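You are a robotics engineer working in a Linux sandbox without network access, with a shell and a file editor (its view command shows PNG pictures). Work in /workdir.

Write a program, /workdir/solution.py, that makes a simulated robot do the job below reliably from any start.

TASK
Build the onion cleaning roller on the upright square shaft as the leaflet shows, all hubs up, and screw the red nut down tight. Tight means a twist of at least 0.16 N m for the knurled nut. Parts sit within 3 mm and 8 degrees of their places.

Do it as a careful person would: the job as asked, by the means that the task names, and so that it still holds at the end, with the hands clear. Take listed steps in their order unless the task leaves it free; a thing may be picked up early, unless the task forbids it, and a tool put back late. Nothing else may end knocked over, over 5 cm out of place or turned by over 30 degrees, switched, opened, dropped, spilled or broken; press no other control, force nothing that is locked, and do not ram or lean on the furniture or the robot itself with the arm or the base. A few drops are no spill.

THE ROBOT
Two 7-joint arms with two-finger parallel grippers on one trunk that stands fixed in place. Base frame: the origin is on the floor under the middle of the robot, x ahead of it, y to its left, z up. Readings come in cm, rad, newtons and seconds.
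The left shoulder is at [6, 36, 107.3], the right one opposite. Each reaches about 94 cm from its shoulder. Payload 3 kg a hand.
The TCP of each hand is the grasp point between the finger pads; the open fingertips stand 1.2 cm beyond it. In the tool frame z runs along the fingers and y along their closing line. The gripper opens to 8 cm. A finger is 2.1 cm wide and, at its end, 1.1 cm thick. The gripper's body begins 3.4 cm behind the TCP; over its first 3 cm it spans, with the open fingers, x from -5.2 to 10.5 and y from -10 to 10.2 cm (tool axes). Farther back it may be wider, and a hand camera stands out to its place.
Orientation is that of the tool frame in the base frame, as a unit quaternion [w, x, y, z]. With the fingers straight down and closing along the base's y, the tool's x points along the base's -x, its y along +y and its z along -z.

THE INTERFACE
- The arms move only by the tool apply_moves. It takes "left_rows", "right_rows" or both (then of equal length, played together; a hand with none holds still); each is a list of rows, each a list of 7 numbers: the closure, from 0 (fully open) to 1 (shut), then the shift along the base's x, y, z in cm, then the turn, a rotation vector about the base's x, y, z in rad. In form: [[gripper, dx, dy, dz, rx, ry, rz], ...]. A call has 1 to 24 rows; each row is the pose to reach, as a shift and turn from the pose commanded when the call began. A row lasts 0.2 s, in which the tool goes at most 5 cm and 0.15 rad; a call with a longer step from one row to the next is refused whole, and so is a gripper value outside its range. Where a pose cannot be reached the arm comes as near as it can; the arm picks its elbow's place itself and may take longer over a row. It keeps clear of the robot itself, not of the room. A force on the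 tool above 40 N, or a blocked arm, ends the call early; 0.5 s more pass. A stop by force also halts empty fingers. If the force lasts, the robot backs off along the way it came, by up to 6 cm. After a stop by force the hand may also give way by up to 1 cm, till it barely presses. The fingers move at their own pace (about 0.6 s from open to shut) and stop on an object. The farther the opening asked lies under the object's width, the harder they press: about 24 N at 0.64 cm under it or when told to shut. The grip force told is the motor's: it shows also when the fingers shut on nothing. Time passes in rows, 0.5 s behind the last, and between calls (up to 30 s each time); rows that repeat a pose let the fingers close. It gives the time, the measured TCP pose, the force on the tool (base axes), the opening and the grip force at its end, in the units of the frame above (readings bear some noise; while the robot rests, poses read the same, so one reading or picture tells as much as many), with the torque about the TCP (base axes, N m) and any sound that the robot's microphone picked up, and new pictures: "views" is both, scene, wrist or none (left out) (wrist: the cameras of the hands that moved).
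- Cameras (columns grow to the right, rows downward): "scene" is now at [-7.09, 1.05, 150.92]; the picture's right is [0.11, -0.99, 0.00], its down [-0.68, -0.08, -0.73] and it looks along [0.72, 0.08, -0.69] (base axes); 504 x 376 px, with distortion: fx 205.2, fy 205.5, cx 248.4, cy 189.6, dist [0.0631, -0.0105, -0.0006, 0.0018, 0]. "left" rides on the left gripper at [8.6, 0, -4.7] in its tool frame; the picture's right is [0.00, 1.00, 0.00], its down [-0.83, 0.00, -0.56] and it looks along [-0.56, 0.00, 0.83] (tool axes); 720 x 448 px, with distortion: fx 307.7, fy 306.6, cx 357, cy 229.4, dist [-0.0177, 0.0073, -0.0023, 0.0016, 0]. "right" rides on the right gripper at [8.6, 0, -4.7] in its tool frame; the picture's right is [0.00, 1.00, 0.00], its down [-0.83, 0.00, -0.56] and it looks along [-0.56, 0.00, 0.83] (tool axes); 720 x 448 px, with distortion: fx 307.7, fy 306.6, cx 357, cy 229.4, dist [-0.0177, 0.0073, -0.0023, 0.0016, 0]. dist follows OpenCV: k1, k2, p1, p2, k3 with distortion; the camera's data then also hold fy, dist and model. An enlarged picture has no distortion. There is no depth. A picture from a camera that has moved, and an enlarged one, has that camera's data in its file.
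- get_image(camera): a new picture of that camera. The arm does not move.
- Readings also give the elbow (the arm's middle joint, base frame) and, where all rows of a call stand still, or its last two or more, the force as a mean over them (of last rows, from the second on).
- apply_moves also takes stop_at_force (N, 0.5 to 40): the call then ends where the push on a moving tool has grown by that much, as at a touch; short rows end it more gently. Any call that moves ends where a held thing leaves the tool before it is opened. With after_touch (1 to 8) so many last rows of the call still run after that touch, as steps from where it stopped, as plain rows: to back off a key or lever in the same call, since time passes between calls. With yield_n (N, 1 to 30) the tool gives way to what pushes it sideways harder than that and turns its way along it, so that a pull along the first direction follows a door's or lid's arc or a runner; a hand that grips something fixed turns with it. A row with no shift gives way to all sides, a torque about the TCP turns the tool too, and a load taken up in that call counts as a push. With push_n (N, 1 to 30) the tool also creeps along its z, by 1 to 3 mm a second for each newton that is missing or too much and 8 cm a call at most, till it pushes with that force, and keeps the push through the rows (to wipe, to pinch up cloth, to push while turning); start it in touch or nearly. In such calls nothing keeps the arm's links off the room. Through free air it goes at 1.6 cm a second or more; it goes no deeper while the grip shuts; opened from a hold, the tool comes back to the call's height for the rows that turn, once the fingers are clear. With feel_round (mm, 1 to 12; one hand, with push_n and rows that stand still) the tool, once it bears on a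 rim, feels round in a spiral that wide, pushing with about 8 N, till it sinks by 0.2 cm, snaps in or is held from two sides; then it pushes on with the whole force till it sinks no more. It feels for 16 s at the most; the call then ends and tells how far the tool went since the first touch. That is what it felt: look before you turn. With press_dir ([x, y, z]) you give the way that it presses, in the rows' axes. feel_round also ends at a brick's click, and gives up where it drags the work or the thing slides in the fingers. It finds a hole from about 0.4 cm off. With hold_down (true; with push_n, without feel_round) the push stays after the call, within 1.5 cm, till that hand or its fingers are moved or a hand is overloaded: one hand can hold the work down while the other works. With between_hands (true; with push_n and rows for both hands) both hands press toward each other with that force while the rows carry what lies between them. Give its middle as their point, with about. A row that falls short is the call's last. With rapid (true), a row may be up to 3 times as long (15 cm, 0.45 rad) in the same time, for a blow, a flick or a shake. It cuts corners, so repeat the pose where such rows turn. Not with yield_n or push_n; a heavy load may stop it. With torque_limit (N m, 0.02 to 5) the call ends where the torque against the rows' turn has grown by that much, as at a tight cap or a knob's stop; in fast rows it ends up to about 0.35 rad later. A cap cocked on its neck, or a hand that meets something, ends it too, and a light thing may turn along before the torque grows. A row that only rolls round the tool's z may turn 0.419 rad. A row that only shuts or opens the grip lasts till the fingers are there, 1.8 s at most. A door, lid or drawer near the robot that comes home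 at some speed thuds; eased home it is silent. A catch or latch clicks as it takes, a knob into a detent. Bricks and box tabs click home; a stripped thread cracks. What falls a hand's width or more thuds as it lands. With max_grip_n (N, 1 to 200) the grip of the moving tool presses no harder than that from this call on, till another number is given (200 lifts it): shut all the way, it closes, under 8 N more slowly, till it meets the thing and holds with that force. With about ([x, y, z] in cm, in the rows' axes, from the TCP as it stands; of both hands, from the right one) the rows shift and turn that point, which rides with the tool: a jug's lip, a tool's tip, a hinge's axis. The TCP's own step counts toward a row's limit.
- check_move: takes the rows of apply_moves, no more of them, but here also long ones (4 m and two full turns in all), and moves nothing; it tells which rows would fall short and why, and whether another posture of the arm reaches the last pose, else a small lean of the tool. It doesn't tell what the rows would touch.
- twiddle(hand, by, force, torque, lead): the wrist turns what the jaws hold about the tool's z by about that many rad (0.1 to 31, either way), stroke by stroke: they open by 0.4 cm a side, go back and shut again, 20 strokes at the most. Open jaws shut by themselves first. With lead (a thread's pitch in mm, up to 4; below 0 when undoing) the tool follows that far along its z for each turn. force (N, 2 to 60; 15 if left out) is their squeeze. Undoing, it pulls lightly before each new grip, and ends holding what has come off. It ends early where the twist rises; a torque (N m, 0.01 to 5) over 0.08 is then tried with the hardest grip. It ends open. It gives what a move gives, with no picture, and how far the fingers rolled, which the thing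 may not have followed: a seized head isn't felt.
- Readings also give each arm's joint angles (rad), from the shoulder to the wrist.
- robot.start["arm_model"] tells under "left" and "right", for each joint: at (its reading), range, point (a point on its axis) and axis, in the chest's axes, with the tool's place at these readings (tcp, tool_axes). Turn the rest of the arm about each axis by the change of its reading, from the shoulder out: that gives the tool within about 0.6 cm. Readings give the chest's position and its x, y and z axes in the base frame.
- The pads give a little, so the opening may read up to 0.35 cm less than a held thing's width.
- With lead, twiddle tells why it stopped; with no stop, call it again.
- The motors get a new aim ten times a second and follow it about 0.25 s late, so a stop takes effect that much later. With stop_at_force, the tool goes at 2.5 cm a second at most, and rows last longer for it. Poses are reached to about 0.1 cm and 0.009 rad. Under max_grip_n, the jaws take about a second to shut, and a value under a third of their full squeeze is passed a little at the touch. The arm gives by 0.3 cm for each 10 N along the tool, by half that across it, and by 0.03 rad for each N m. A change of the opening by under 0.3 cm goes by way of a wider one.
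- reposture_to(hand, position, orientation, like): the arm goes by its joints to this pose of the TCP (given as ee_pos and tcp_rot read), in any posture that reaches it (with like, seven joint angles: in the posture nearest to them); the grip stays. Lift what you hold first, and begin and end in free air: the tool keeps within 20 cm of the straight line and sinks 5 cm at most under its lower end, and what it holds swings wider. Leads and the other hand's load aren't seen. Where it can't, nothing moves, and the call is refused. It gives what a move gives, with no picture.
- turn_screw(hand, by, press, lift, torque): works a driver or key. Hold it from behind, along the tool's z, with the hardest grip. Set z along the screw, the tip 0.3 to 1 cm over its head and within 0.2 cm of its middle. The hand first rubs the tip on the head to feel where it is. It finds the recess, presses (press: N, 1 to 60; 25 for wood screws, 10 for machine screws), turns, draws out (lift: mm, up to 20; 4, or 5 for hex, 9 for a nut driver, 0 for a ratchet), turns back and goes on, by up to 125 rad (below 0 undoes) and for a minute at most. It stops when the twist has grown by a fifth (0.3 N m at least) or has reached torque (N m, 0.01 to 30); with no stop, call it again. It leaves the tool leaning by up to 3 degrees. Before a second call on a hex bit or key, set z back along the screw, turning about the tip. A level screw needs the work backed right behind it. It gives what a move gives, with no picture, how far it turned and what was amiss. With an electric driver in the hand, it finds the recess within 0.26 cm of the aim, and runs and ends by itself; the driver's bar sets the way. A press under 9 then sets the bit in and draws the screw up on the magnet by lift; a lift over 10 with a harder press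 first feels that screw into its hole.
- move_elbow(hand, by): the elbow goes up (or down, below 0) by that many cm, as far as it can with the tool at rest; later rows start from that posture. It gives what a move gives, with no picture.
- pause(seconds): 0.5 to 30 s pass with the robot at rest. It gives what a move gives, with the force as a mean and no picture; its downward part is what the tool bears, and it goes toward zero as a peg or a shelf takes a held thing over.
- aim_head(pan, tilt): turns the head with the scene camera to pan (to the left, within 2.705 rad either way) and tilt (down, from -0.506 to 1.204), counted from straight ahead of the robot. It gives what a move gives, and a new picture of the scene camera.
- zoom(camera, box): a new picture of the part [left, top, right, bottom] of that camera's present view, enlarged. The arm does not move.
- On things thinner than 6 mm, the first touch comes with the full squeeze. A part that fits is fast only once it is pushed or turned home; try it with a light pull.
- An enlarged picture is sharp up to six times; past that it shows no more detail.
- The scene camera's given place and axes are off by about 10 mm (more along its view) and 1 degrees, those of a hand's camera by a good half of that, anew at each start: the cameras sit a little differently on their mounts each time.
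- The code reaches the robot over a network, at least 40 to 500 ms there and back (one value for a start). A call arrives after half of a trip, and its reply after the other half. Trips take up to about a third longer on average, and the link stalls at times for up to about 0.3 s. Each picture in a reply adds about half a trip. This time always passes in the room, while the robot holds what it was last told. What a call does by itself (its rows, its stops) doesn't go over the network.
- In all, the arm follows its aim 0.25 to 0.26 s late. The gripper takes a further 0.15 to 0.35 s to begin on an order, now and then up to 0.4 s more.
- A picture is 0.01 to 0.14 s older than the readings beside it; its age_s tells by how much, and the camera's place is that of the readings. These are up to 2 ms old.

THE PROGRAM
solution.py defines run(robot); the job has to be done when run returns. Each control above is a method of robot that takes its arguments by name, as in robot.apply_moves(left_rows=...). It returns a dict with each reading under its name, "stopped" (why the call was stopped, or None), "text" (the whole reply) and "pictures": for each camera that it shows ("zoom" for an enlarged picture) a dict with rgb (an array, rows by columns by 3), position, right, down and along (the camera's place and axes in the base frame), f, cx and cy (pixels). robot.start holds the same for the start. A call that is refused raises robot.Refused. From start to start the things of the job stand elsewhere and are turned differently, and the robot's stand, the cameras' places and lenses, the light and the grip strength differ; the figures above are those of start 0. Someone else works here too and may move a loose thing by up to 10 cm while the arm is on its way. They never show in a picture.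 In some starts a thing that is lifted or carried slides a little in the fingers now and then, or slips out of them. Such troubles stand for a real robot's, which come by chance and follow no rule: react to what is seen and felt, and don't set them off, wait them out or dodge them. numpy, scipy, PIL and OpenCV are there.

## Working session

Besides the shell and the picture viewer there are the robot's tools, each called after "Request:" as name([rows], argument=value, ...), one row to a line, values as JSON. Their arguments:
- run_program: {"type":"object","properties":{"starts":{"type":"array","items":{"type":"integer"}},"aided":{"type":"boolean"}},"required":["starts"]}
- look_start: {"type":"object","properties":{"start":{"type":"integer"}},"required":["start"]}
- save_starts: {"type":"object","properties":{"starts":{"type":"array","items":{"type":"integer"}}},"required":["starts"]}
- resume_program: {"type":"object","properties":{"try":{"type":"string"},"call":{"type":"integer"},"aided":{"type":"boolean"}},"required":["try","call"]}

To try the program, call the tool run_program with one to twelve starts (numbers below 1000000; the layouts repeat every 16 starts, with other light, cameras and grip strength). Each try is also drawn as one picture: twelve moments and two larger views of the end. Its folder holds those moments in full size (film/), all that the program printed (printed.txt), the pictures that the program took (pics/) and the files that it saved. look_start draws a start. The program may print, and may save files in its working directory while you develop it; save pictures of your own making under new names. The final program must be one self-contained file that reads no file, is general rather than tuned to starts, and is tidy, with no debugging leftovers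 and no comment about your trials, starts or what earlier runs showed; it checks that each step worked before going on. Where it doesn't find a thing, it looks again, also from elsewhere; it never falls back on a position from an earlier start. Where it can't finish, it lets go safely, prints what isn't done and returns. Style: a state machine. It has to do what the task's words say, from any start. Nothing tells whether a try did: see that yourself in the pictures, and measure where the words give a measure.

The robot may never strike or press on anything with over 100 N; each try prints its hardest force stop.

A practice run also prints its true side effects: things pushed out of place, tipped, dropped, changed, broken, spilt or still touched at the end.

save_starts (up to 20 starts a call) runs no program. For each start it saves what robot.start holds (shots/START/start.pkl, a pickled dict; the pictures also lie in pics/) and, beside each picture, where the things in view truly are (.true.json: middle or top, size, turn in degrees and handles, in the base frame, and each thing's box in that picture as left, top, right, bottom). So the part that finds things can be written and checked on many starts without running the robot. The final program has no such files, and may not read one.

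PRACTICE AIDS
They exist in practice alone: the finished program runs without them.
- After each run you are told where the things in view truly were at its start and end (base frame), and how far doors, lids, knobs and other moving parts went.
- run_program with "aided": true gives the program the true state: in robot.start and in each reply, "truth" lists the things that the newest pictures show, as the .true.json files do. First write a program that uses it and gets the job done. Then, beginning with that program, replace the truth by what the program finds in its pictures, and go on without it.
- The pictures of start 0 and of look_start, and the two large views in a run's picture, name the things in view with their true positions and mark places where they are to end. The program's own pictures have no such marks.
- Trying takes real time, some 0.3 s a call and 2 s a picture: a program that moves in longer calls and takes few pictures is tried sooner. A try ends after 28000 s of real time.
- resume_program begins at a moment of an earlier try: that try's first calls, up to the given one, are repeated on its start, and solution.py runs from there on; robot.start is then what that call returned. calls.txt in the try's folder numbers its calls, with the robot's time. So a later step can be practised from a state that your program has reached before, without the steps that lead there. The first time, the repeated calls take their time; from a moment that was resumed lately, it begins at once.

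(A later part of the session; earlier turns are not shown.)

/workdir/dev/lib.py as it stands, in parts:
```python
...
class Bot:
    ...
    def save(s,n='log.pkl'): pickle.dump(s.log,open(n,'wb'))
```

Request:
run_program(starts=[600,601,602,603,604,605,606,607,608,609,610,611])

```text
start 600: the program ran to its end; ended at 1042 s after 318 calls; force stops 0; side effects: none; picture: runs/046_start600/film.png
truly, at the start (base frame, cm): ball bearing middle [72.1, -10.1, 74.6], turned -94.0 degrees; end flange middle [80.4, -7.9, 74.6], turned -110.0 degrees; blue star middle [61.1, 16.5, 74.9], turned -75.0 degrees; white spacer middle [61.0, -6.0, 74.5], turned -63.0 degrees; yellow star middle [62.9, 30.0, 74.9], turned -77.0 degrees; white spacer middle [59.9, -12.4, 74.5], turned -98.0 degrees; blue star middle [75.5, 30.9, 74.9], turned -81.0 degrees; white spacer middle [61.2, -20.8, 74.5], turned -130.0 degrees; yellow star middle [94.1, 30.9, 74.9], turned -76.0 degrees; white spacer middle [59.8, -27.5, 74.5], turned -92.0 degrees; blue star middle [76.8, 19.5, 74.9], turned -95.0 degrees; end flange middle [80.1, -17.5, 74.6], turned -100.0 degrees; ball bearing middle [68.7, -17.5, 74.6], turned -106.0 degrees; white spacer middle [73.3, -24.4, 74.5], turned -86.0 degrees; drive pulley middle [90.5, -25.9, 74.8], turned -75.0 degrees; knurled nut middle [80.5, -26.7, 74.8], turned 95.0 degrees
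truly, at the end (base frame, cm): ball bearing middle [67.5, 4.0, 77.0], turned -72.0 degrees; end flange middle [67.5, 4.0, 78.2], turned -90.0 degrees; blue star middle [67.5, 4.0, 79.8], turned -90.0 degrees; white spacer middle [67.5, 4.0, 81.2], turned -64.0 degrees; yellow star middle [67.5, 4.0, 82.7], turned -90.0 degrees; white spacer middle [67.4, 4.0, 84.1], turned -75.0 degrees; blue star middle [67.5, 4.0, 91.3], turned -90.0 degrees; white spacer middle [67.4, 4.0, 87.0], turned -106.0 degrees; yellow star middle [67.5, 4.0, 88.4], turned -89.0 degrees; white spacer middle [67.5, 4.0, 95.2], turned -69.0 degrees; blue star middle [67.5, 4.0, 85.5], turned 180.0 degrees; end flange middle [67.5, 4.0, 92.8], turned -91.0 degrees; ball bearing middle [67.5, 4.0, 94.1], turned -84.0 degrees; white spacer middle [67.5, 4.0, 89.9], turned -64.0 degrees; drive pulley middle [67.5, 4.0, 96.6], turned -90.0 degrees; knurled nut middle [67.5, 4.0, 98.2], turned -149.0 degrees

start 601: the program ran to its end; ended at 1241 s after 408 calls; force stops 0; side effects: none; picture: runs/046_start601/film.png
truly, at the start (base frame, cm): ball bearing middle [70.5, -7.1, 74.6], turned -86.0 degrees; end flange middle [80.3, -3.9, 74.6], turned -87.0 degrees; blue star middle [62.5, 16.7, 74.9], turned -78.0 degrees; white spacer middle [60.4, -8.0, 74.5], turned -89.0 degrees; yellow star middle [62.7, 28.5, 74.9], turned -89.0 degrees; white spacer middle [59.8, -14.2, 74.5], turned -99.0 degrees; blue star middle [74.6, 30.0, 74.9], turned -94.0 degrees; white spacer middle [63.2, -20.4, 74.5], turned -65.0 degrees; yellow star middle [91.6, 34.3, 74.9], turned -75.0 degrees; white spacer middle [60.7, -28.2, 74.5], turned -83.0 degrees; blue star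 middle [81.0, 7.2, 74.9], turned -68.0 degrees; end flange middle [77.8, -13.4, 74.6], turned -80.0 degrees; ball bearing middle [69.2, -16.3, 74.6], turned -81.0 degrees; white spacer middle [76.2, -22.8, 74.5], turned -94.0 degrees; drive pulley middle [86.0, -26.0, 74.8], turned -63.0 degrees; knurled nut middle [74.4, -29.6, 74.8], turned 67.0 degrees
truly, at the end (base frame, cm): ball bearing middle [67.5, 4.0, 77.0], turned -77.0 degrees; end flange middle [67.5, 4.0, 78.2], turned -90.0 degrees; blue star middle [67.5, 4.0, 79.8], turned -90.0 degrees; yellow star middle [67.5, 4.0, 82.7], turned -90.0 degrees; white spacer middle [67.5, 4.1, 84.1], turned -76.0 degrees; blue star middle [67.5, 4.0, 91.3], turned -90.0 degrees; white spacer middle [67.5, 4.0, 87.0], turned -42.0 degrees; yellow star middle [67.5, 4.0, 88.4], turned -90.0 degrees; white spacer middle [67.5, 4.0, 95.2], turned -61.0 degrees; blue star middle [67.5, 4.0, 85.5], turned -90.0 degrees; end flange middle [67.5, 4.0, 92.8], turned 91.0 degrees; ball bearing middle [67.5, 4.0, 94.1], turned -61.0 degrees; white spacer middle [67.6, 4.0, 89.9], turned -72.0 degrees; drive pulley middle [67.5, 4.0, 96.6], turned 0.0 degrees; knurled nut middle [67.5, 4.0, 98.2], turned 98.0 degrees

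start 602: the program ran to its end; ended at 948 s after 305 calls; force stops 0; side effects: none; picture: runs/046_start602/film.png
truly, at the start (base frame, cm): ball bearing middle [70.1, -10.1, 74.6], turned -82.0 degrees; end flange middle [77.5, -7.8, 74.6], turned -91.0 degrees; blue star middle [61.6, 18.3, 74.9], turned -77.0 degrees; white spacer middle [60.0, -8.1, 74.5], turned -87.0 degrees; yellow star middle [63.4, 31.9, 74.9], turned -98.0 degrees; white spacer middle [61.5, -14.4, 74.5], turned -86.0 degrees; blue star middle [75.5, 34.4, 74.9], turned -76.0 degrees; white spacer middle [61.5, -19.4, 74.5], turned -85.0 degrees; yellow star middle [91.6, 33.3, 74.9], turned -80.0 degrees; white spacer middle [62.5, -25.1, 74.5], turned -123.0 degrees; blue star middle [78.9, 19.4, 74.9], turned -55.0 degrees; end flange middle [79.0, -17.5, 74.6], turned -89.0 degrees; ball bearing middle [70.5, -18.7, 74.6], turned -93.0 degrees; white spacer middle [68.7, -28.4, 74.5], turned -132.0 degrees; drive pulley middle [88.4, -27.1, 74.8], turned -67.0 degrees; knurled nut middle [80.4, -24.1, 74.8], turned 78.0 degrees
truly, at the end (base frame, cm): ball bearing middle [67.5, 4.0, 77.0], turned -80.0 degrees; end flange middle [67.5, 4.0, 78.2], turned -90.0 degrees; blue star middle [67.5, 4.0, 79.8], turned -90.0 degrees; white spacer middle [67.5, 4.0, 81.2], turned -87.0 degrees; yellow star middle [67.5, 4.0, 82.7], turned -90.0 degrees; white spacer middle [67.6, 4.0, 84.1], turned -64.0 degrees; blue star middle [67.5, 4.0, 91.3], turned -90.0 degrees; white spacer middle [67.5, 4.0, 87.0], turned -65.0 degrees; yellow star middle [67.5, 4.0, 88.4], turned -90.0 degrees; white spacer middle [67.5, 4.0, 89.9], turned -101.0 degrees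; blue star middle [67.5, 4.0, 85.5], turned -90.0 degrees; end flange middle [67.5, 4.0, 92.8], turned -89.0 degrees; ball bearing middle [67.5, 4.0, 94.1], turned -69.0 degrees; white spacer middle [67.5, 4.0, 95.2], turned -109.0 degrees; drive pulley middle [67.5, 4.0, 96.6], turned -90.0 degrees; knurled nut middle [67.5, 4.0, 98.2], turned 105.0 degrees

start 603: the program ran to its end; ended at 905 s after 302 calls; force stops 0; side effects: none; picture: runs/046_start603/film.png
truly, at the start (base frame, cm): ball bearing middle [72.8, -7.5, 74.6], turned -89.0 degrees; end flange middle [81.4, -2.2, 74.6], turned -94.0 degrees; blue star middle [62.9, 17.6, 74.9], turned -70.0 degrees; white spacer middle [64.8, -7.2, 74.5], turned -80.0 degrees; yellow star middle [63.7, 34.1, 74.9], turned -93.0 degrees; white spacer middle [58.9, -14.7, 74.5], turned -80.0 degrees; blue star middle [75.4, 31.9, 74.9], turned -77.0 degrees; white spacer middle [61.2, -20.7, 74.5], turned -94.0 degrees; yellow star middle [92.7, 34.3, 74.9], turned -85.0 degrees; white spacer middle [62.5, -28.9, 74.5], turned -88.0 degrees; blue star middle [77.5, 20.4, 74.9], turned -95.0 degrees; end flange middle [81.3, -15.7, 74.6], turned -122.0 degrees; ball bearing middle [70.2, -17.7, 74.6], turned -103.0 degrees; white spacer middle [68.9, -28.8, 74.5], turned -127.0 degrees; drive pulley middle [89.5, -26.8, 74.8], turned -110.0 degrees; knurled nut middle [79.5, -27.0, 74.8], turned 121.0 degrees
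truly, at the end (base frame, cm): ball bearing middle [67.5, 4.0, 77.0], turned -86.0 degrees; end flange middle [67.5, 4.1, 78.2], turned -90.0 degrees; blue star middle [67.5, 4.0, 79.8], turned -90.0 degrees; yellow star middle [67.5, 4.0, 82.7], turned -90.0 degrees; white spacer middle [67.6, 4.0, 84.1], turned -58.0 degrees; blue star middle [67.5, 4.0, 91.3], turned -90.0 degrees; white spacer middle [67.5, 4.1, 87.0], turned -91.0 degrees; yellow star middle [67.5, 4.0, 88.4], turned -90.0 degrees; white spacer middle [67.5, 4.0, 95.2], turned -65.0 degrees; blue star middle [67.5, 4.0, 85.5], turned -90.0 degrees; end flange middle [67.5, 4.0, 92.8], turned -90.0 degrees; ball bearing middle [67.5, 4.0, 94.1], turned -81.0 degrees; white spacer middle [67.5, 4.1, 89.9], turned -106.0 degrees; drive pulley middle [67.5, 4.0, 96.6], turned -90.0 degrees; knurled nut middle [67.5, 4.0, 98.2], turned 146.0 degrees

start 604: the program ran to its end; ended at 1017 s after 337 calls; force stops 0; side effects: none; picture: runs/046_start604/film.png
truly, at the start (base frame, cm): ball bearing middle [68.4, -10.8, 74.6], turned -87.0 degrees; end flange middle [79.4, -2.0, 74.6], turned -93.0 degrees; blue star middle [61.3, 16.3, 74.9], turned -74.0 degrees; white spacer middle [59.7, -4.3, 74.5], turned -114.0 degrees; yellow star middle [62.0, 31.7, 74.9], turned -84.0 degrees; white spacer middle [60.1, -10.8, 74.5], turned -95.0 degrees; blue star middle [73.9, 33.9, 74.9], turned -60.0 degrees; white spacer middle [59.0, -17.8, 74.5], turned -92.0 degrees; yellow star middle [87.7, 34.0, 74.9], turned -101.0 degrees; white spacer middle [61.7, -24.5, 74.5], turned -116.0 degrees; blue star middle [74.5, 20.3, 74.9], turned -94.0 degrees; end flange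 middle [80.2, -12.5, 74.6], turned -85.0 degrees; ball bearing middle [71.6, -18.6, 74.6], turned -73.0 degrees; white spacer middle [68.3, -24.5, 74.5], turned -98.0 degrees; drive pulley middle [87.6, -27.0, 74.8], turned -57.0 degrees; knurled nut middle [78.9, -27.8, 74.8], turned 112.0 degrees
truly, at the end (base frame, cm): ball bearing middle [67.5, 4.0, 77.0], turned -96.0 degrees; end flange middle [67.5, 4.0, 78.2], turned -90.0 degrees; blue star middle [67.5, 4.0, 79.8], turned -90.0 degrees; white spacer middle [67.4, 4.0, 81.2], turned -105.0 degrees; yellow star middle [67.5, 4.0, 82.7], turned -90.0 degrees; white spacer middle [67.5, 4.1, 84.1], turned -98.0 degrees; blue star middle [67.5, 4.0, 91.3], turned -90.0 degrees; white spacer middle [67.5, 4.0, 87.0], turned -71.0 degrees; yellow star middle [67.5, 4.0, 88.4], turned -90.0 degrees; white spacer middle [67.5, 4.0, 95.2], turned -92.0 degrees; blue star middle [67.5, 4.0, 85.5], turned -90.0 degrees; end flange middle [67.5, 4.0, 92.8], turned -90.0 degrees; ball bearing middle [67.6, 4.0, 94.1], turned -51.0 degrees; white spacer middle [67.5, 4.0, 89.9], turned -75.0 degrees; drive pulley middle [67.5, 4.0, 96.6], turned -90.0 degrees; knurled nut middle [67.5, 4.0, 98.2], turned 137.0 degrees

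start 605: the program ran to its end; ended at 971 s after 323 calls; force stops 0; side effects: none; picture: runs/046_start605/film.png
truly, at the start (base frame, cm): ball bearing middle [69.9, -10.5, 74.6], turned -84.0 degrees; end flange middle [78.1, -3.6, 74.6], turned -123.0 degrees; blue star middle [62.6, 17.3, 74.9], turned -80.0 degrees; white spacer middle [60.3, -7.0, 74.5], turned -114.0 degrees; yellow star middle [61.4, 29.1, 74.9], turned -87.0 degrees; white spacer middle [61.7, -13.3, 74.5], turned -107.0 degrees; blue star middle [76.1, 33.1, 74.9], turned -88.0 degrees; white spacer middle [61.0, -20.4, 74.5], turned -98.0 degrees; yellow star middle [90.6, 31.3, 74.9], turned -73.0 degrees; white spacer middle [58.4, -29.6, 74.5], turned -111.0 degrees; blue star middle [75.9, 21.3, 74.9], turned -77.0 degrees; end flange middle [79.9, -16.8, 74.6], turned -78.0 degrees; ball bearing middle [69.0, -17.6, 74.6], turned -70.0 degrees; white spacer middle [70.2, -26.7, 74.5], turned -97.0 degrees; drive pulley middle [88.5, -25.7, 74.8], turned -113.0 degrees; knurled nut middle [76.2, -24.3, 74.8], turned 96.0 degrees
truly, at the end (base frame, cm): ball bearing middle [67.5, 4.0, 77.0], turned -71.0 degrees; end flange middle [67.5, 4.0, 78.2], turned -90.0 degrees; blue star middle [67.5, 4.0, 79.8], turned -90.0 degrees; yellow star middle [67.5, 4.0, 82.7], turned -90.0 degrees; white spacer middle [67.4, 4.0, 84.1], turned -83.0 degrees; blue star middle [67.5, 4.0, 91.3], turned -91.0 degrees; white spacer middle [67.5, 4.0, 87.0], turned -75.0 degrees; yellow star middle [67.5, 4.0, 88.4], turned -90.0 degrees; white spacer middle [67.5, 4.0, 95.2], turned -89.0 degrees; blue star middle [67.5, 4.0, 85.5], turned -90.0 degrees;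 end flange middle [67.5, 4.0, 92.8], turned -90.0 degrees; ball bearing middle [67.4, 4.0, 94.1], turned -47.0 degrees; white spacer middle [67.4, 4.0, 89.9], turned -74.0 degrees; drive pulley middle [67.5, 4.0, 96.6], turned -90.0 degrees; knurled nut middle [67.5, 4.0, 98.2], turned 124.0 degrees

start 606: the program ran to its end; ended at 1221 s after 330 calls; force stops 0; side effects: none; picture: runs/046_start606/film.png
truly, at the start (base frame, cm): ball bearing middle [62.8, -30.9, 74.6], turned -138.0 degrees; end flange middle [54.2, -25.4, 74.6], turned -162.0 degrees; blue star middle [77.7, -13.8, 74.9], turned -171.0 degrees; white spacer middle [54.5, -15.1, 74.5], turned 172.0 degrees; yellow star middle [90.2, -11.4, 74.9], turned -164.0 degrees; white spacer middle [48.1, -10.7, 74.5], turned 163.0 degrees; blue star middle [91.9, -25.3, 74.9], turned -162.0 degrees; white spacer middle [40.9, -8.5, 74.5], turned -168.0 degrees; yellow star middle [92.8, -43.6, 74.9], turned -179.0 degrees; white spacer middle [31.8, -10.9, 74.5], turned 169.0 degrees; blue star middle [80.9, -28.7, 74.9], turned 180.0 degrees; end flange middle [44.2, -27.2, 74.6], turned -161.0 degrees; ball bearing middle [44.0, -17.8, 74.6], turned -173.0 degrees; white spacer middle [37.4, -17.7, 74.5], turned 169.0 degrees; drive pulley middle [33.9, -38.4, 74.8], turned 167.0 degrees; knurled nut middle [36.0, -25.7, 74.8], turned -6.0 degrees
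truly, at the end (base frame, cm): ball bearing middle [64.0, -17.5, 77.0], turned -99.0 degrees; end flange middle [64.0, -17.5, 78.2], turned -179.0 degrees; blue star middle [64.0, -17.5, 79.8], turned 180.0 degrees; white spacer middle [64.0, -17.5, 81.2], turned 171.0 degrees; yellow star middle [64.0, -17.5, 82.7], turned 180.0 degrees; white spacer middle [64.0, -17.5, 84.1], turned 168.0 degrees; blue star middle [64.0, -17.5, 91.3], turned -90.0 degrees; white spacer middle [64.0, -17.5, 87.0], turned 170.0 degrees; yellow star middle [64.0, -17.5, 88.4], turned -180.0 degrees; blue star middle [64.0, -17.5, 85.5], turned 180.0 degrees; end flange middle [64.0, -17.5, 92.8], turned -180.0 degrees; ball bearing middle [64.0, -17.5, 94.1], turned -173.0 degrees; white spacer middle [64.1, -17.5, 89.9], turned 169.0 degrees; drive pulley middle [64.0, -17.5, 96.6], turned -180.0 degrees; knurled nut middle [64.0, -17.5, 98.2], turned -48.0 degrees; leaflet middle [65.1, -47.3, 87.3], turned 175.0 degrees

start 607: the program ran to its end; ended at 1048 s after 305 calls; force stops 0; side effects: none; picture: runs/046_start607/film.png
truly, at the start (base frame, cm): ball bearing middle [69.3, 2.6, 74.6], turned -80.0 degrees; end flange middle [80.1, 7.9, 74.6], turned -104.0 degrees; blue star middle [63.0, 27.5, 74.9], turned -75.0 degrees; white spacer middle [61.0, 3.9, 74.5], turned -94.0 degrees; yellow star middle [63.6, 39.0, 74.9], turned -98.0 degrees; white spacer middle [58.9, -2.2, 74.5], turned -103.0 degrees; blue star middle [75.5, 41.2, 74.9], turned -85.0 degrees; white spacer middle [58.4, -9.5, 74.5], turned -86.0 degrees; yellow star middle [90.2, 43.9, 74.9], turned -68.0 degrees; white spacer middle [59.2, -18.6, 74.5], turned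 -91.0 degrees; blue star middle [74.9, 25.2, 74.9], turned -97.0 degrees; end flange middle [78.1, -4.6, 74.6], turned -112.0 degrees; ball bearing middle [70.5, -9.1, 74.6], turned -96.0 degrees; white spacer middle [68.5, -16.4, 74.5], turned -115.0 degrees; drive pulley middle [86.5, -18.0, 74.8], turned -88.0 degrees; knurled nut middle [74.4, -17.6, 74.8], turned 86.0 degrees
truly, at the end (base frame, cm): ball bearing middle [67.4, 14.0, 77.0], turned -76.0 degrees; end flange middle [67.4, 14.0, 78.2], turned -90.0 degrees; blue star middle [67.5, 14.0, 79.8], turned -90.0 degrees; white spacer middle [67.4, 14.0, 81.2], turned -71.0 degrees; yellow star middle [67.5, 14.1, 82.7], turned -180.0 degrees; white spacer middle [67.5, 14.0, 84.1], turned -78.0 degrees; blue star middle [67.5, 14.0, 91.3], turned -89.0 degrees; white spacer middle [67.5, 14.0, 87.0], turned -65.0 degrees; yellow star middle [67.5, 14.1, 88.4], turned -90.0 degrees; blue star middle [67.4, 14.1, 85.5], turned -90.0 degrees; end flange middle [67.5, 14.0, 92.8], turned -90.0 degrees; ball bearing middle [67.5, 14.0, 94.1], turned -73.0 degrees; white spacer middle [67.5, 14.0, 89.9], turned -71.0 degrees; drive pulley middle [67.5, 14.1, 96.6], turned -90.0 degrees; knurled nut middle [67.5, 14.0, 98.2], turned 131.0 degrees

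start 608: the program ran to its end; ended at 904 s after 299 calls; force stops 0; side effects: none; picture: runs/046_start608/film.png
truly, at the start (base frame, cm): ball bearing middle [69.4, -6.5, 74.6], turned -62.0 degrees; end flange middle [78.1, -7.5, 74.6], turned -111.0 degrees; blue star middle [62.5, 18.0, 74.9], turned -75.0 degrees; white spacer middle [62.4, -7.1, 74.5], turned -69.0 degrees; yellow star middle [63.0, 34.5, 74.9], turned -83.0 degrees; white spacer middle [63.8, -14.0, 74.5], turned -104.0 degrees; blue star middle [74.4, 34.0, 74.9], turned -77.0 degrees; white spacer middle [59.9, -19.5, 74.5], turned -85.0 degrees; yellow star middle [90.1, 32.0, 74.9], turned -78.0 degrees; white spacer middle [62.6, -27.0, 74.5], turned -94.0 degrees; blue star middle [77.3, 15.4, 74.9], turned -49.0 degrees; end flange middle [79.9, -16.9, 74.6], turned -96.0 degrees; ball bearing middle [72.1, -17.5, 74.6], turned -87.0 degrees; white spacer middle [66.6, -21.5, 74.5], turned -89.0 degrees; drive pulley middle [86.4, -28.1, 74.8], turned -63.0 degrees; knurled nut middle [76.0, -28.2, 74.8], turned 94.0 degrees
truly, at the end (base frame, cm): ball bearing middle [67.5, 4.0, 77.0], turned -62.0 degrees; end flange middle [67.5, 4.0, 78.2], turned -90.0 degrees; blue star middle [67.5, 4.0, 79.8], turned -90.0 degrees; white spacer middle [67.4, 4.0, 81.2], turned -70.0 degrees; yellow star middle [67.5, 4.0, 82.7], turned -90.0 degrees; white spacer middle [67.5, 4.0, 84.1], turned -81.0 degrees; blue star middle [67.5, 4.0, 91.3], turned -90.0 degrees; white spacer middle [67.5, 4.0, 87.0], turned -63.0 degrees; yellow star middle [67.5, 4.0, 88.4], turned -90.0 degrees; white spacer middle [67.4, 4.0, 95.2], turned -72.0 degrees; blue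 star middle [67.5, 4.0, 85.5], turned -90.0 degrees; end flange middle [67.5, 4.0, 92.8], turned -90.0 degrees; ball bearing middle [67.5, 4.0, 94.1], turned -64.0 degrees; white spacer middle [67.5, 4.0, 89.9], turned -67.0 degrees; drive pulley middle [67.5, 4.0, 96.6], turned -90.0 degrees; knurled nut middle [67.5, 4.0, 98.2], turned 115.0 degrees

start 609: the program ran to its end; ended at 921 s after 330 calls; force stops 0; side effects: none; picture: runs/046_start609/film.png
truly, at the start (base frame, cm): ball bearing middle [69.9, -9.9, 74.6], turned -73.0 degrees; end flange middle [78.5, -5.0, 74.6], turned -112.0 degrees; blue star middle [61.8, 18.7, 74.9], turned -81.0 degrees; white spacer middle [63.8, -7.5, 74.5], turned -80.0 degrees; yellow star middle [61.7, 32.5, 74.9], turned -75.0 degrees; white spacer middle [62.3, -14.7, 74.5], turned -89.0 degrees; blue star middle [73.0, 32.6, 74.9], turned -81.0 degrees; white spacer middle [59.7, -20.8, 74.5], turned -88.0 degrees; yellow star middle [85.9, 35.3, 74.9], turned -78.0 degrees; white spacer middle [62.9, -26.8, 74.5], turned -122.0 degrees; blue star middle [73.9, 17.1, 74.9], turned -82.0 degrees; end flange middle [81.4, -14.7, 74.6], turned -81.0 degrees; ball bearing middle [69.9, -19.4, 74.6], turned -76.0 degrees; white spacer middle [69.1, -28.5, 74.5], turned -102.0 degrees; drive pulley middle [89.9, -25.6, 74.8], turned -50.0 degrees; knurled nut middle [75.0, -25.6, 74.8], turned 100.0 degrees
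truly, at the end (base frame, cm): ball bearing middle [67.5, 4.0, 77.0], turned -46.0 degrees; end flange middle [67.5, 4.0, 78.2], turned -89.0 degrees; blue star middle [67.5, 4.0, 85.5], turned -91.0 degrees; white spacer middle [67.5, 4.0, 81.2], turned -77.0 degrees; yellow star middle [67.5, 4.0, 82.7], turned -91.0 degrees; white spacer middle [67.5, 4.0, 84.1], turned -66.0 degrees; blue star middle [67.5, 4.0, 91.3], turned -90.0 degrees; white spacer middle [67.5, 4.0, 87.0], turned -66.0 degrees; yellow star middle [67.5, 4.0, 88.4], turned -90.0 degrees; white spacer middle [67.5, 4.0, 89.9], turned -101.0 degrees; blue star middle [67.5, 4.0, 79.8], turned -90.0 degrees; end flange middle [67.5, 4.0, 92.8], turned -90.0 degrees; ball bearing middle [67.5, 4.0, 94.1], turned -52.0 degrees; white spacer middle [67.5, 4.0, 95.2], turned -79.0 degrees; drive pulley middle [67.5, 4.0, 96.6], turned -90.0 degrees; knurled nut middle [67.5, 4.0, 98.2], turned 128.0 degrees

start 610: the program ran to its end; ended at 864 s after 301 calls; force stops 0; side effects: none; picture: runs/046_start610/film.png
truly, at the start (base frame, cm): ball bearing middle [68.1, -8.8, 74.6], turned -98.0 degrees; end flange middle [81.1, -8.5, 74.6], turned -105.0 degrees; blue star middle [62.2, 16.7, 74.9], turned -69.0 degrees; white spacer middle [58.6, -6.9, 74.5], turned -102.0 degrees; yellow star middle [63.3, 31.2, 74.9], turned -76.0 degrees; white spacer middle [59.8, -14.9, 74.5], turned -92.0 degrees; blue star middle [75.0, 31.0, 74.9], turned -75.0 degrees; white spacer middle [62.3, -20.2, 74.5], turned -113.0 degrees; yellow star middle [89.3, 32.8, 74.9], turned -64.0 degrees; white spacer middle [59.0, -28.6, 74.5], turned -102.0 degrees; blue star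 middle [75.9, 17.9, 74.9], turned -85.0 degrees; end flange middle [79.1, -17.8, 74.6], turned -93.0 degrees; ball bearing middle [70.2, -15.3, 74.6], turned -75.0 degrees; white spacer middle [66.2, -26.8, 74.5], turned -108.0 degrees; drive pulley middle [84.8, -25.9, 74.8], turned -65.0 degrees; knurled nut middle [75.4, -27.5, 74.8], turned 122.0 degrees
truly, at the end (base frame, cm): ball bearing middle [67.5, 4.0, 77.0], turned -98.0 degrees; end flange middle [67.5, 4.0, 78.2], turned -90.0 degrees; blue star middle [67.5, 4.0, 79.8], turned -90.0 degrees; yellow star middle [67.5, 4.0, 82.7], turned -90.0 degrees; white spacer middle [67.5, 4.1, 84.1], turned -70.0 degrees; blue star middle [67.5, 4.0, 91.3], turned -90.0 degrees; white spacer middle [67.5, 4.1, 87.0], turned -92.0 degrees; yellow star middle [67.5, 4.0, 88.4], turned -90.0 degrees; white spacer middle [67.5, 4.0, 95.2], turned -80.0 degrees; blue star middle [67.5, 4.0, 85.5], turned -89.0 degrees; end flange middle [67.5, 4.0, 92.8], turned -90.0 degrees; ball bearing middle [67.5, 4.0, 94.1], turned -52.0 degrees; white spacer middle [67.5, 4.0, 89.9], turned -85.0 degrees; drive pulley middle [67.5, 4.0, 96.6], turned 0.0 degrees; knurled nut middle [67.5, 4.0, 98.2], turned 145.0 degrees

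start 611: the program ran to its end; ended at 897 s after 292 calls; force stops 0; side effects: none; picture: runs/046_start611/film.png
truly, at the start (base frame, cm): ball bearing middle [68.7, -8.1, 74.6], turned -83.0 degrees; end flange middle [77.9, -6.3, 74.6], turned -124.0 degrees; blue star middle [63.8, 18.6, 74.9], turned -83.0 degrees; white spacer middle [58.3, -3.1, 74.5], turned -87.0 degrees; yellow star middle [62.8, 31.2, 74.9], turned -97.0 degrees; white spacer middle [60.6, -9.0, 74.5], turned -91.0 degrees; blue star middle [75.8, 32.9, 74.9], turned -86.0 degrees; white spacer middle [58.9, -15.8, 74.5], turned -84.0 degrees; yellow star middle [92.2, 29.8, 74.9], turned -89.0 degrees; white spacer middle [61.8, -25.1, 74.5], turned -81.0 degrees; blue star middle [80.3, 21.4, 74.9], turned -82.0 degrees; end flange middle [77.8, -17.4, 74.6], turned -120.0 degrees; ball bearing middle [69.6, -16.2, 74.6], turned -102.0 degrees; white spacer middle [69.2, -26.8, 74.5], turned -125.0 degrees; drive pulley middle [91.6, -26.4, 74.8], turned -104.0 degrees; knurled nut middle [75.3, -27.8, 74.8], turned 54.0 degrees
truly, at the end (base frame, cm): ball bearing middle [67.5, 4.0, 77.0], turned -66.0 degrees; end flange middle [67.5, 4.0, 78.2], turned -90.0 degrees; blue star middle [67.5, 4.0, 79.8], turned -90.0 degrees; yellow star middle [67.5, 4.0, 82.7], turned -90.0 degrees; white spacer middle [67.6, 4.0, 84.1], turned -91.0 degrees; blue star middle [67.5, 4.0, 91.3], turned -90.0 degrees; white spacer middle [67.5, 4.0, 87.0], turned -59.0 degrees; yellow star middle [67.5, 4.0, 88.4], turned -90.0 degrees; white spacer middle [67.5, 4.0, 89.9], turned -79.0 degrees; blue star middle [67.5, 4.0, 85.5], turned -91.0 degrees; end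 flange middle [67.5, 4.0, 92.8], turned -90.0 degrees; ball bearing middle [67.5, 4.0, 94.1], turned -80.0 degrees; white spacer middle [67.5, 4.0, 95.2], turned -103.0 degrees; drive pulley middle [67.5, 4.0, 96.6], turned -91.0 degrees; knurled nut middle [67.5, 4.0, 98.2], turned 76.0 degrees
```

```bash
cd /workdir && cat dev/seq.py && python3 dev/seq.py 046; for d in runs/046_start*; do echo "$d: printed=$(wc -c < $d/printed.txt)"; done; ls runs/046_start606 runs/046_start606/film; tail -12 runs/046_start606/calls.txt | cut -c1-400
```

```text
import sys,glob,re
for d in sorted(glob.glob('/workdir/runs/%s*'%sys.argv[1])):
    c=[l.split() for l in open(d+'/calls.txt')]; m={'apply_moves':'.','get_image':'G','zoom':'Z','reposture_to':'r','twiddle':'T','aim_head':'h'}
    s=''.join(m[x[-1]] for x in c)
    print(d[-3:],'double looks at the shaft:',[x.start()+1 for x in re.finditer('ZZ',s)])
    t=re.sub(r'r?\.{1,6}r?\.{0,6}G\.{4,7}Z\.{4,6}Z','o',s); t=re.sub(r'(\.{1,3}r?\.{0,2}Z){6,}','[cal]',t); print('   ',t)
600 double looks at the shaft: []
    [cal].G.G[cal].Gooo...Gooooo....G.........Gooooo....Goo.G.G.....Z..TTT..Z..
601 double looks at the shaft: [144, 147, 238, 241, 280, 283]
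    [cal].G.G[cal].Goooooo....G........ZZ.ZZ.G.G...Goooo...G........ZZ.ZZ.G.G.....Go...G.......ZZ.ZZ.G...G.G...G.........G.G............Goooo..r..G.....Z......TTT..Z..
602 double looks at the shaft: []
    [cal].G.G[cal].G.G......Gooooooooooooooo.G.....Z..TTT..Z..
603 double looks at the shaft: []
    [cal].G.G[cal].Gooooooo...G......Goooooooo.G.....Z..TTT..Z..
604 double looks at the shaft: []
    [cal].G.G[cal].Gooooo...G......Goooooooo.G.....Z.......Z.......Z........Z........Z........Zo.G.....Z..TTT..Z..
605 double looks at the shaft: [206, 209]
    [cal].G.G[cal].Goooooooooo...G.......ZZ.ZZ.G.G...Gooo.G...G.Goo.G.....Z...TTT..Z..
606 double looks at the shaft: []
    [cal].G.G.Goooo....G.........Goooo.r...G.GG.........G.....GG.........G.....G.........Gooooo..Goo.G.....Z......TTT..Z..
607 double looks at the shaft: []
    [cal].G.G[cal]..Goo.Gooooooooo.....Gooo..r...Go.....G.....Z......TTT..Z..
608 double looks at the shaft: []
    [cal].G.G[cal].Goooooooo....Gooooooo.G.....Z.....TTT..Z..
609 double looks at the shaft: [95, 98]
    [cal].G.G[cal].Gooo...G........ZZ.ZZ.G...G.G....G.....Z.Z......Zoooooooo.G.....Z........Z.....Zoo.G.....Z..TTT..Z..
610 double looks at the shaft: []
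    [cal].G.G[cal].Gooooooooooooooo..r..G.....Z......TTT..Z..
611 double looks at the shaft: []
    [cal].G.G[cal].Gooooooooooooooo.G.....Z..TTT..Z..
runs/046_start600: printed=0
runs/046_start601: printed=0
runs/046_start602: printed=0
runs/046_start603: printed=0
runs/046_start604: printed=0
runs/046_start605: printed=0
runs/046_start606: printed=0
runs/046_start607: printed=0
runs/046_start608: printed=0
runs/046_start609: printed=0
runs/046_start610: printed=0
runs/046_start611: printed=0
runs/046_start606:
calls.txt
film
film.png
pics
printed.txt
solution.py

runs/046_start606/film:
00_0s.png
01_52s.png
02_82s.png
03_125s.png
04_165s.png
05_270s.png
06_338s.png
07_484s.png
08_638s.png
09_875s.png
10_1027s.png
11_1221s.png
319 1037.7 s apply_moves
320 1038.9 s apply_moves
321 1041.5 s apply_moves
322 1043.7 s apply_moves
323 1109.1 s twiddle
324 1174.0 s twiddle
325 1211.3 s twiddle
326 1213.0 s apply_moves
327 1214.8 s apply_moves
328 1215.2 s zoom
329 1219.1 s apply_moves
330 1221.0 s apply_moves
```

View /workdir/runs/046_start606/film.png

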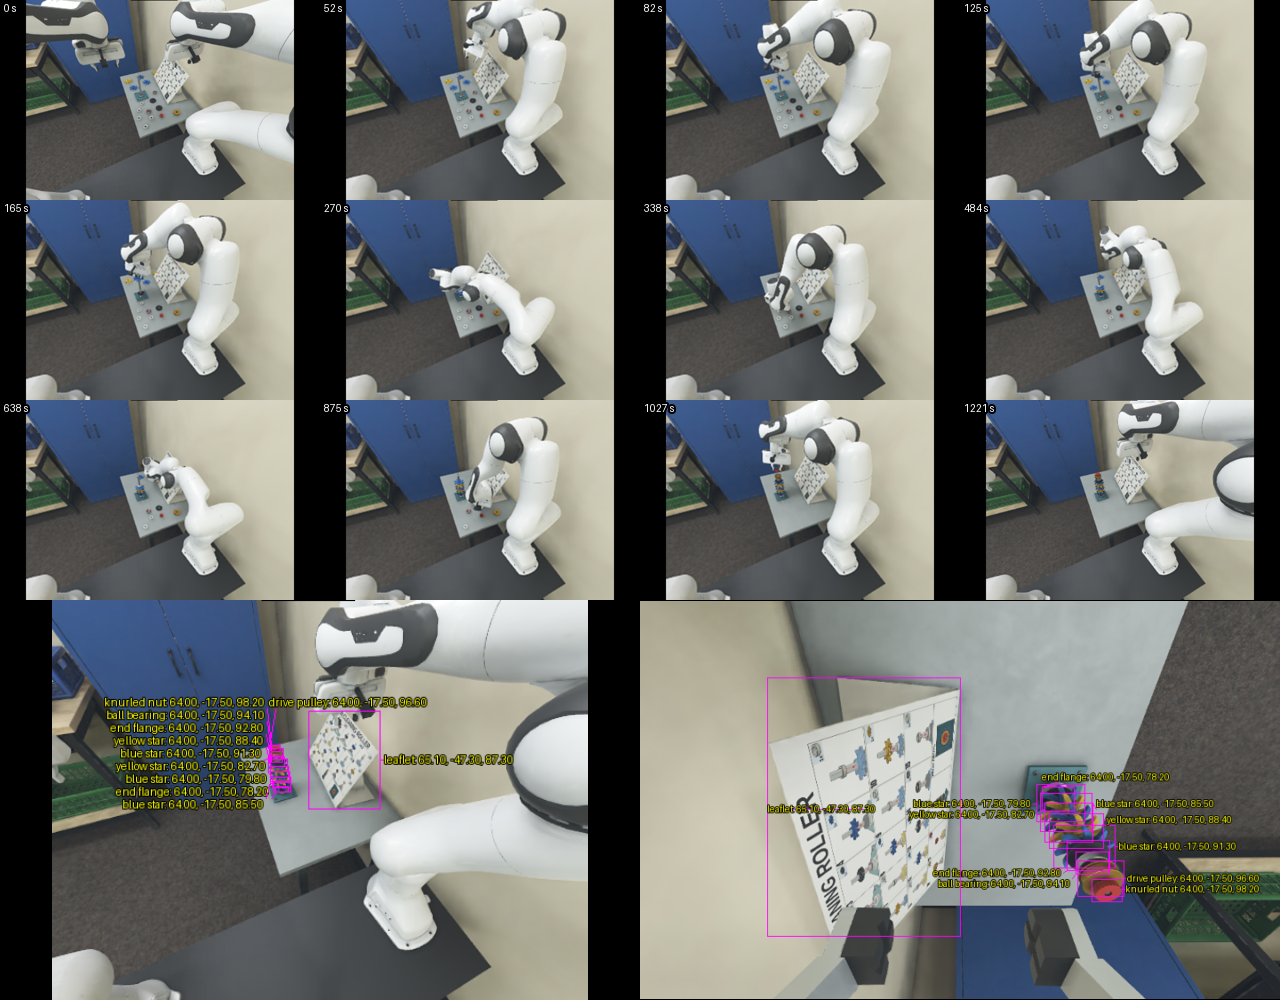

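```bash
cd /workdir && ls runs/046_start604/pics | tail -40 | tr '\n' ' '; echo; sed -n 255,325p runs/046_start604/calls.txt | tr '\n' ';'; echo; for s in 601 605 609; do ls runs/046_start$s/pics | grep png | tr '\n' ' '; echo; done
```

```text
265_zoom.json 265_zoom.png 271_right.json 271_right.png 277_zoom.json 277_zoom.png 283_zoom.json 283_zoom.png 286_right.json 286_right.png 292_zoom.json 292_zoom.png 298_zoom.json 298_zoom.png 301_right.json 301_right.png 307_zoom.json 307_zoom.png 315_zoom.json 315_zoom.png 324_zoom.json 324_zoom.png 333_zoom.json 333_zoom.png 343_zoom.json 343_zoom.png 352_zoom.json 352_zoom.png 354_right.json 354_right.png 360_zoom.json 360_zoom.png 367_zoom.json 367_zoom.png 369_right.json 369_right.png 375_zoom.json 375_zoom.png 385_zoom.json 385_zoom.png 
255 686.9 s apply_moves;256 687.2 s get_image;257 690.7 s apply_moves;258 692.8 s apply_moves;259 694.7 s apply_moves;260 696.4 s apply_moves;261 701.6 s apply_moves;262 702.0 s zoom;263 704.9 s apply_moves;264 706.8 s apply_moves;265 709.1 s apply_moves;266 710.8 s apply_moves;267 712.3 s apply_moves;268 713.9 s apply_moves;269 716.3 s apply_moves;270 716.7 s zoom;271 719.8 s apply_moves;272 721.8 s apply_moves;273 724.1 s apply_moves;274 725.6 s apply_moves;275 727.3 s apply_moves;276 728.9 s apply_moves;277 731.2 s apply_moves;278 731.7 s zoom;279 734.6 s apply_moves;280 736.6 s apply_moves;281 739.0 s apply_moves;282 740.5 s apply_moves;283 742.1 s apply_moves;284 743.7 s apply_moves;285 746.0 s apply_moves;286 747.8 s apply_moves;287 748.0 s zoom;288 750.9 s apply_moves;289 752.9 s apply_moves;290 755.3 s apply_moves;291 756.8 s apply_moves;292 758.2 s apply_moves;293 759.7 s apply_moves;294 762.1 s apply_moves;295 763.8 s apply_moves;296 764.1 s zoom;297 767.1 s apply_moves;298 769.1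 s apply_moves;299 771.6 s apply_moves;300 773.1 s apply_moves;301 774.7 s apply_moves;302 777.3 s apply_moves;303 778.9 s apply_moves;304 780.9 s apply_moves;305 781.1 s zoom;306 787.8 s apply_moves;307 788.1 s get_image;308 792.2 s apply_moves;309 794.7 s apply_moves;310 796.6 s apply_moves;311 798.1 s apply_moves;312 803.5 s apply_moves;313 803.9 s zoom;314 807.2 s apply_moves;315 809.2 s apply_moves;316 811.5 s apply_moves;317 812.9 s apply_moves;318 814.7 s apply_moves;319 815.0 s zoom;320 821.9 s apply_moves;321 822.2 s get_image;322 825.8 s apply_moves;323 828.2 s apply_moves;324 830.1 s apply_moves;325 831.7 s apply_moves;
000_left.png 000_right.png 000_scene.png 005_zoom.png 008_zoom.png 011_zoom.png 014_zoom.png 017_zoom.png 019_zoom.png 022_left.png 025_left.png 032_zoom.png 034_zoom.png 037_zoom.png 039_zoom.png 042_zoom.png 044_zoom.png 047_right.png 050_right.png 058_zoom.png 065_zoom.png 069_right.png 077_zoom.png 084_zoom.png 092_left.png 099_zoom.png 106_zoom.png 111_right.png 118_zoom.png 125_zoom.png 130_left.png 137_zoom.png 143_zoom.png 148_right.png 155_zoom.png 161_zoom.png 167_left.png 177_zoom.png 178_zoom.png 180_zoom.png 181_zoom.png 184_left.png 186_left.png 191_right.png 197_left.png 203_zoom.png 211_zoom.png 215_right.png 222_zoom.png 228_zoom.png 234_left.png 241_zoom.png 248_zoom.png 254_right.png 260_zoom.png 267_zoom.png 271_left.png 281_zoom.png 282_zoom.png 284_zoom.png 285_zoom.png 287_left.png 289_left.png 296_right.png 300_left.png 307_zoom.png 313_zoom.png 317_right.png 326_zoom.png 327_zoom.png 329_zoom.png 330_zoom.png 332_right.png 336_left.png 339_left.png 343_right.png 354_right.png 357_right.png 371_right.png 373_right.png 379_zoom.png 386_zoom.png 392_right.png 398_zoom.png 404_zoom.png 406_right.png 413_zoom.png 419_zoom.png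 422_right.png 428_zoom.png 434_zoom.png 441_right.png 447_zoom.png 461_zoom.png 
000_left.png 000_right.png 000_scene.png 005_zoom.png 008_zoom.png 010_zoom.png 013_zoom.png 015_zoom.png 019_zoom.png 022_left.png 025_left.png 031_zoom.png 033_zoom.png 036_zoom.png 038_zoom.png 041_zoom.png 043_zoom.png 046_right.png 049_right.png 057_zoom.png 064_zoom.png 067_right.png 074_zoom.png 083_zoom.png 088_left.png 096_zoom.png 103_zoom.png 108_right.png 115_zoom.png 122_zoom.png 127_left.png 134_zoom.png 140_zoom.png 145_right.png 152_zoom.png 159_zoom.png 163_left.png 170_zoom.png 177_zoom.png 181_right.png 188_zoom.png 195_zoom.png 200_left.png 207_zoom.png 215_zoom.png 219_right.png 226_zoom.png 232_zoom.png 236_left.png 245_zoom.png 246_zoom.png 248_zoom.png 249_zoom.png 252_left.png 254_left.png 258_right.png 263_left.png 269_zoom.png 276_zoom.png 281_right.png 288_zoom.png 294_zoom.png 296_right.png 303_zoom.png 309_zoom.png 311_right.png 315_left.png 318_left.png 322_right.png 328_zoom.png 335_zoom.png 338_right.png 344_zoom.png 350_zoom.png 353_right.png 359_zoom.png 370_zoom.png 
000_left.png 000_right.png 000_scene.png 005_zoom.png 008_zoom.png 011_zoom.png 014_zoom.png 016_zoom.png 019_zoom.png 021_left.png 024_left.png 031_zoom.png 033_zoom.png 036_zoom.png 038_zoom.png 041_zoom.png 043_zoom.png 046_right.png 049_right.png 057_zoom.png 064_zoom.png 067_right.png 074_zoom.png 082_zoom.png 091_left.png 098_zoom.png 105_zoom.png 110_right.png 120_zoom.png 121_zoom.png 124_zoom.png 125_zoom.png 127_right.png 132_left.png 134_left.png 140_right.png 147_zoom.png 149_zoom.png 157_zoom.png 162_left.png 168_zoom.png 175_zoom.png 180_right.png 186_zoom.png 193_zoom.png 197_left.png 204_zoom.png 210_zoom.png 215_right.png 221_zoom.png 228_zoom.png 233_left.png 240_zoom.png 246_zoom.png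 253_right.png 259_zoom.png 266_zoom.png 270_left.png 277_zoom.png 283_zoom.png 288_right.png 295_zoom.png 301_zoom.png 303_right.png 310_zoom.png 319_zoom.png 326_zoom.png 328_right.png 334_zoom.png 340_zoom.png 344_right.png 350_zoom.png 357_zoom.png 359_right.png 366_zoom.png 376_zoom.png 
```

```bash
cd /workdir && python3 - <<'P'
from PIL import Image, ImageDraw
def sheet(items, out, cols=4, w=400):
    h=int(w*448/720); rows=(len(items)+cols-1)//cols
    S=Image.new('RGB',(cols*w,rows*h))
    for i,(s,n) in enumerate(items):
        im=Image.open(f'runs/046_start{s}/pics/{n}.png').convert('RGB').resize((w,h))
        ImageDraw.Draw(im).text((4,4),f'{s} {n}',fill=(255,0,255))
        S.paste(im,((i%cols)*w,(i//cols)*h))
    S.save(out)
sheet([(604,n) for n in ['301_right','307_zoom','315_zoom','324_zoom','333_zoom','343_zoom','352_zoom','385_zoom']],'/tmp/s604.png')
sheet([(601,n) for n in ['167_left','177_zoom','186_left','197_left','271_left','281_zoom','289_left','300_left','317_right','326_zoom','336_left','343_right']]+[(605,n) for n in ['236_left','245_zoom','254_left','263_left']]+[(609,n) for n in ['110_right','120_zoom','134_left','140_right']],'/tmp/sdrop.png')
P
```

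```text
(no output)
```

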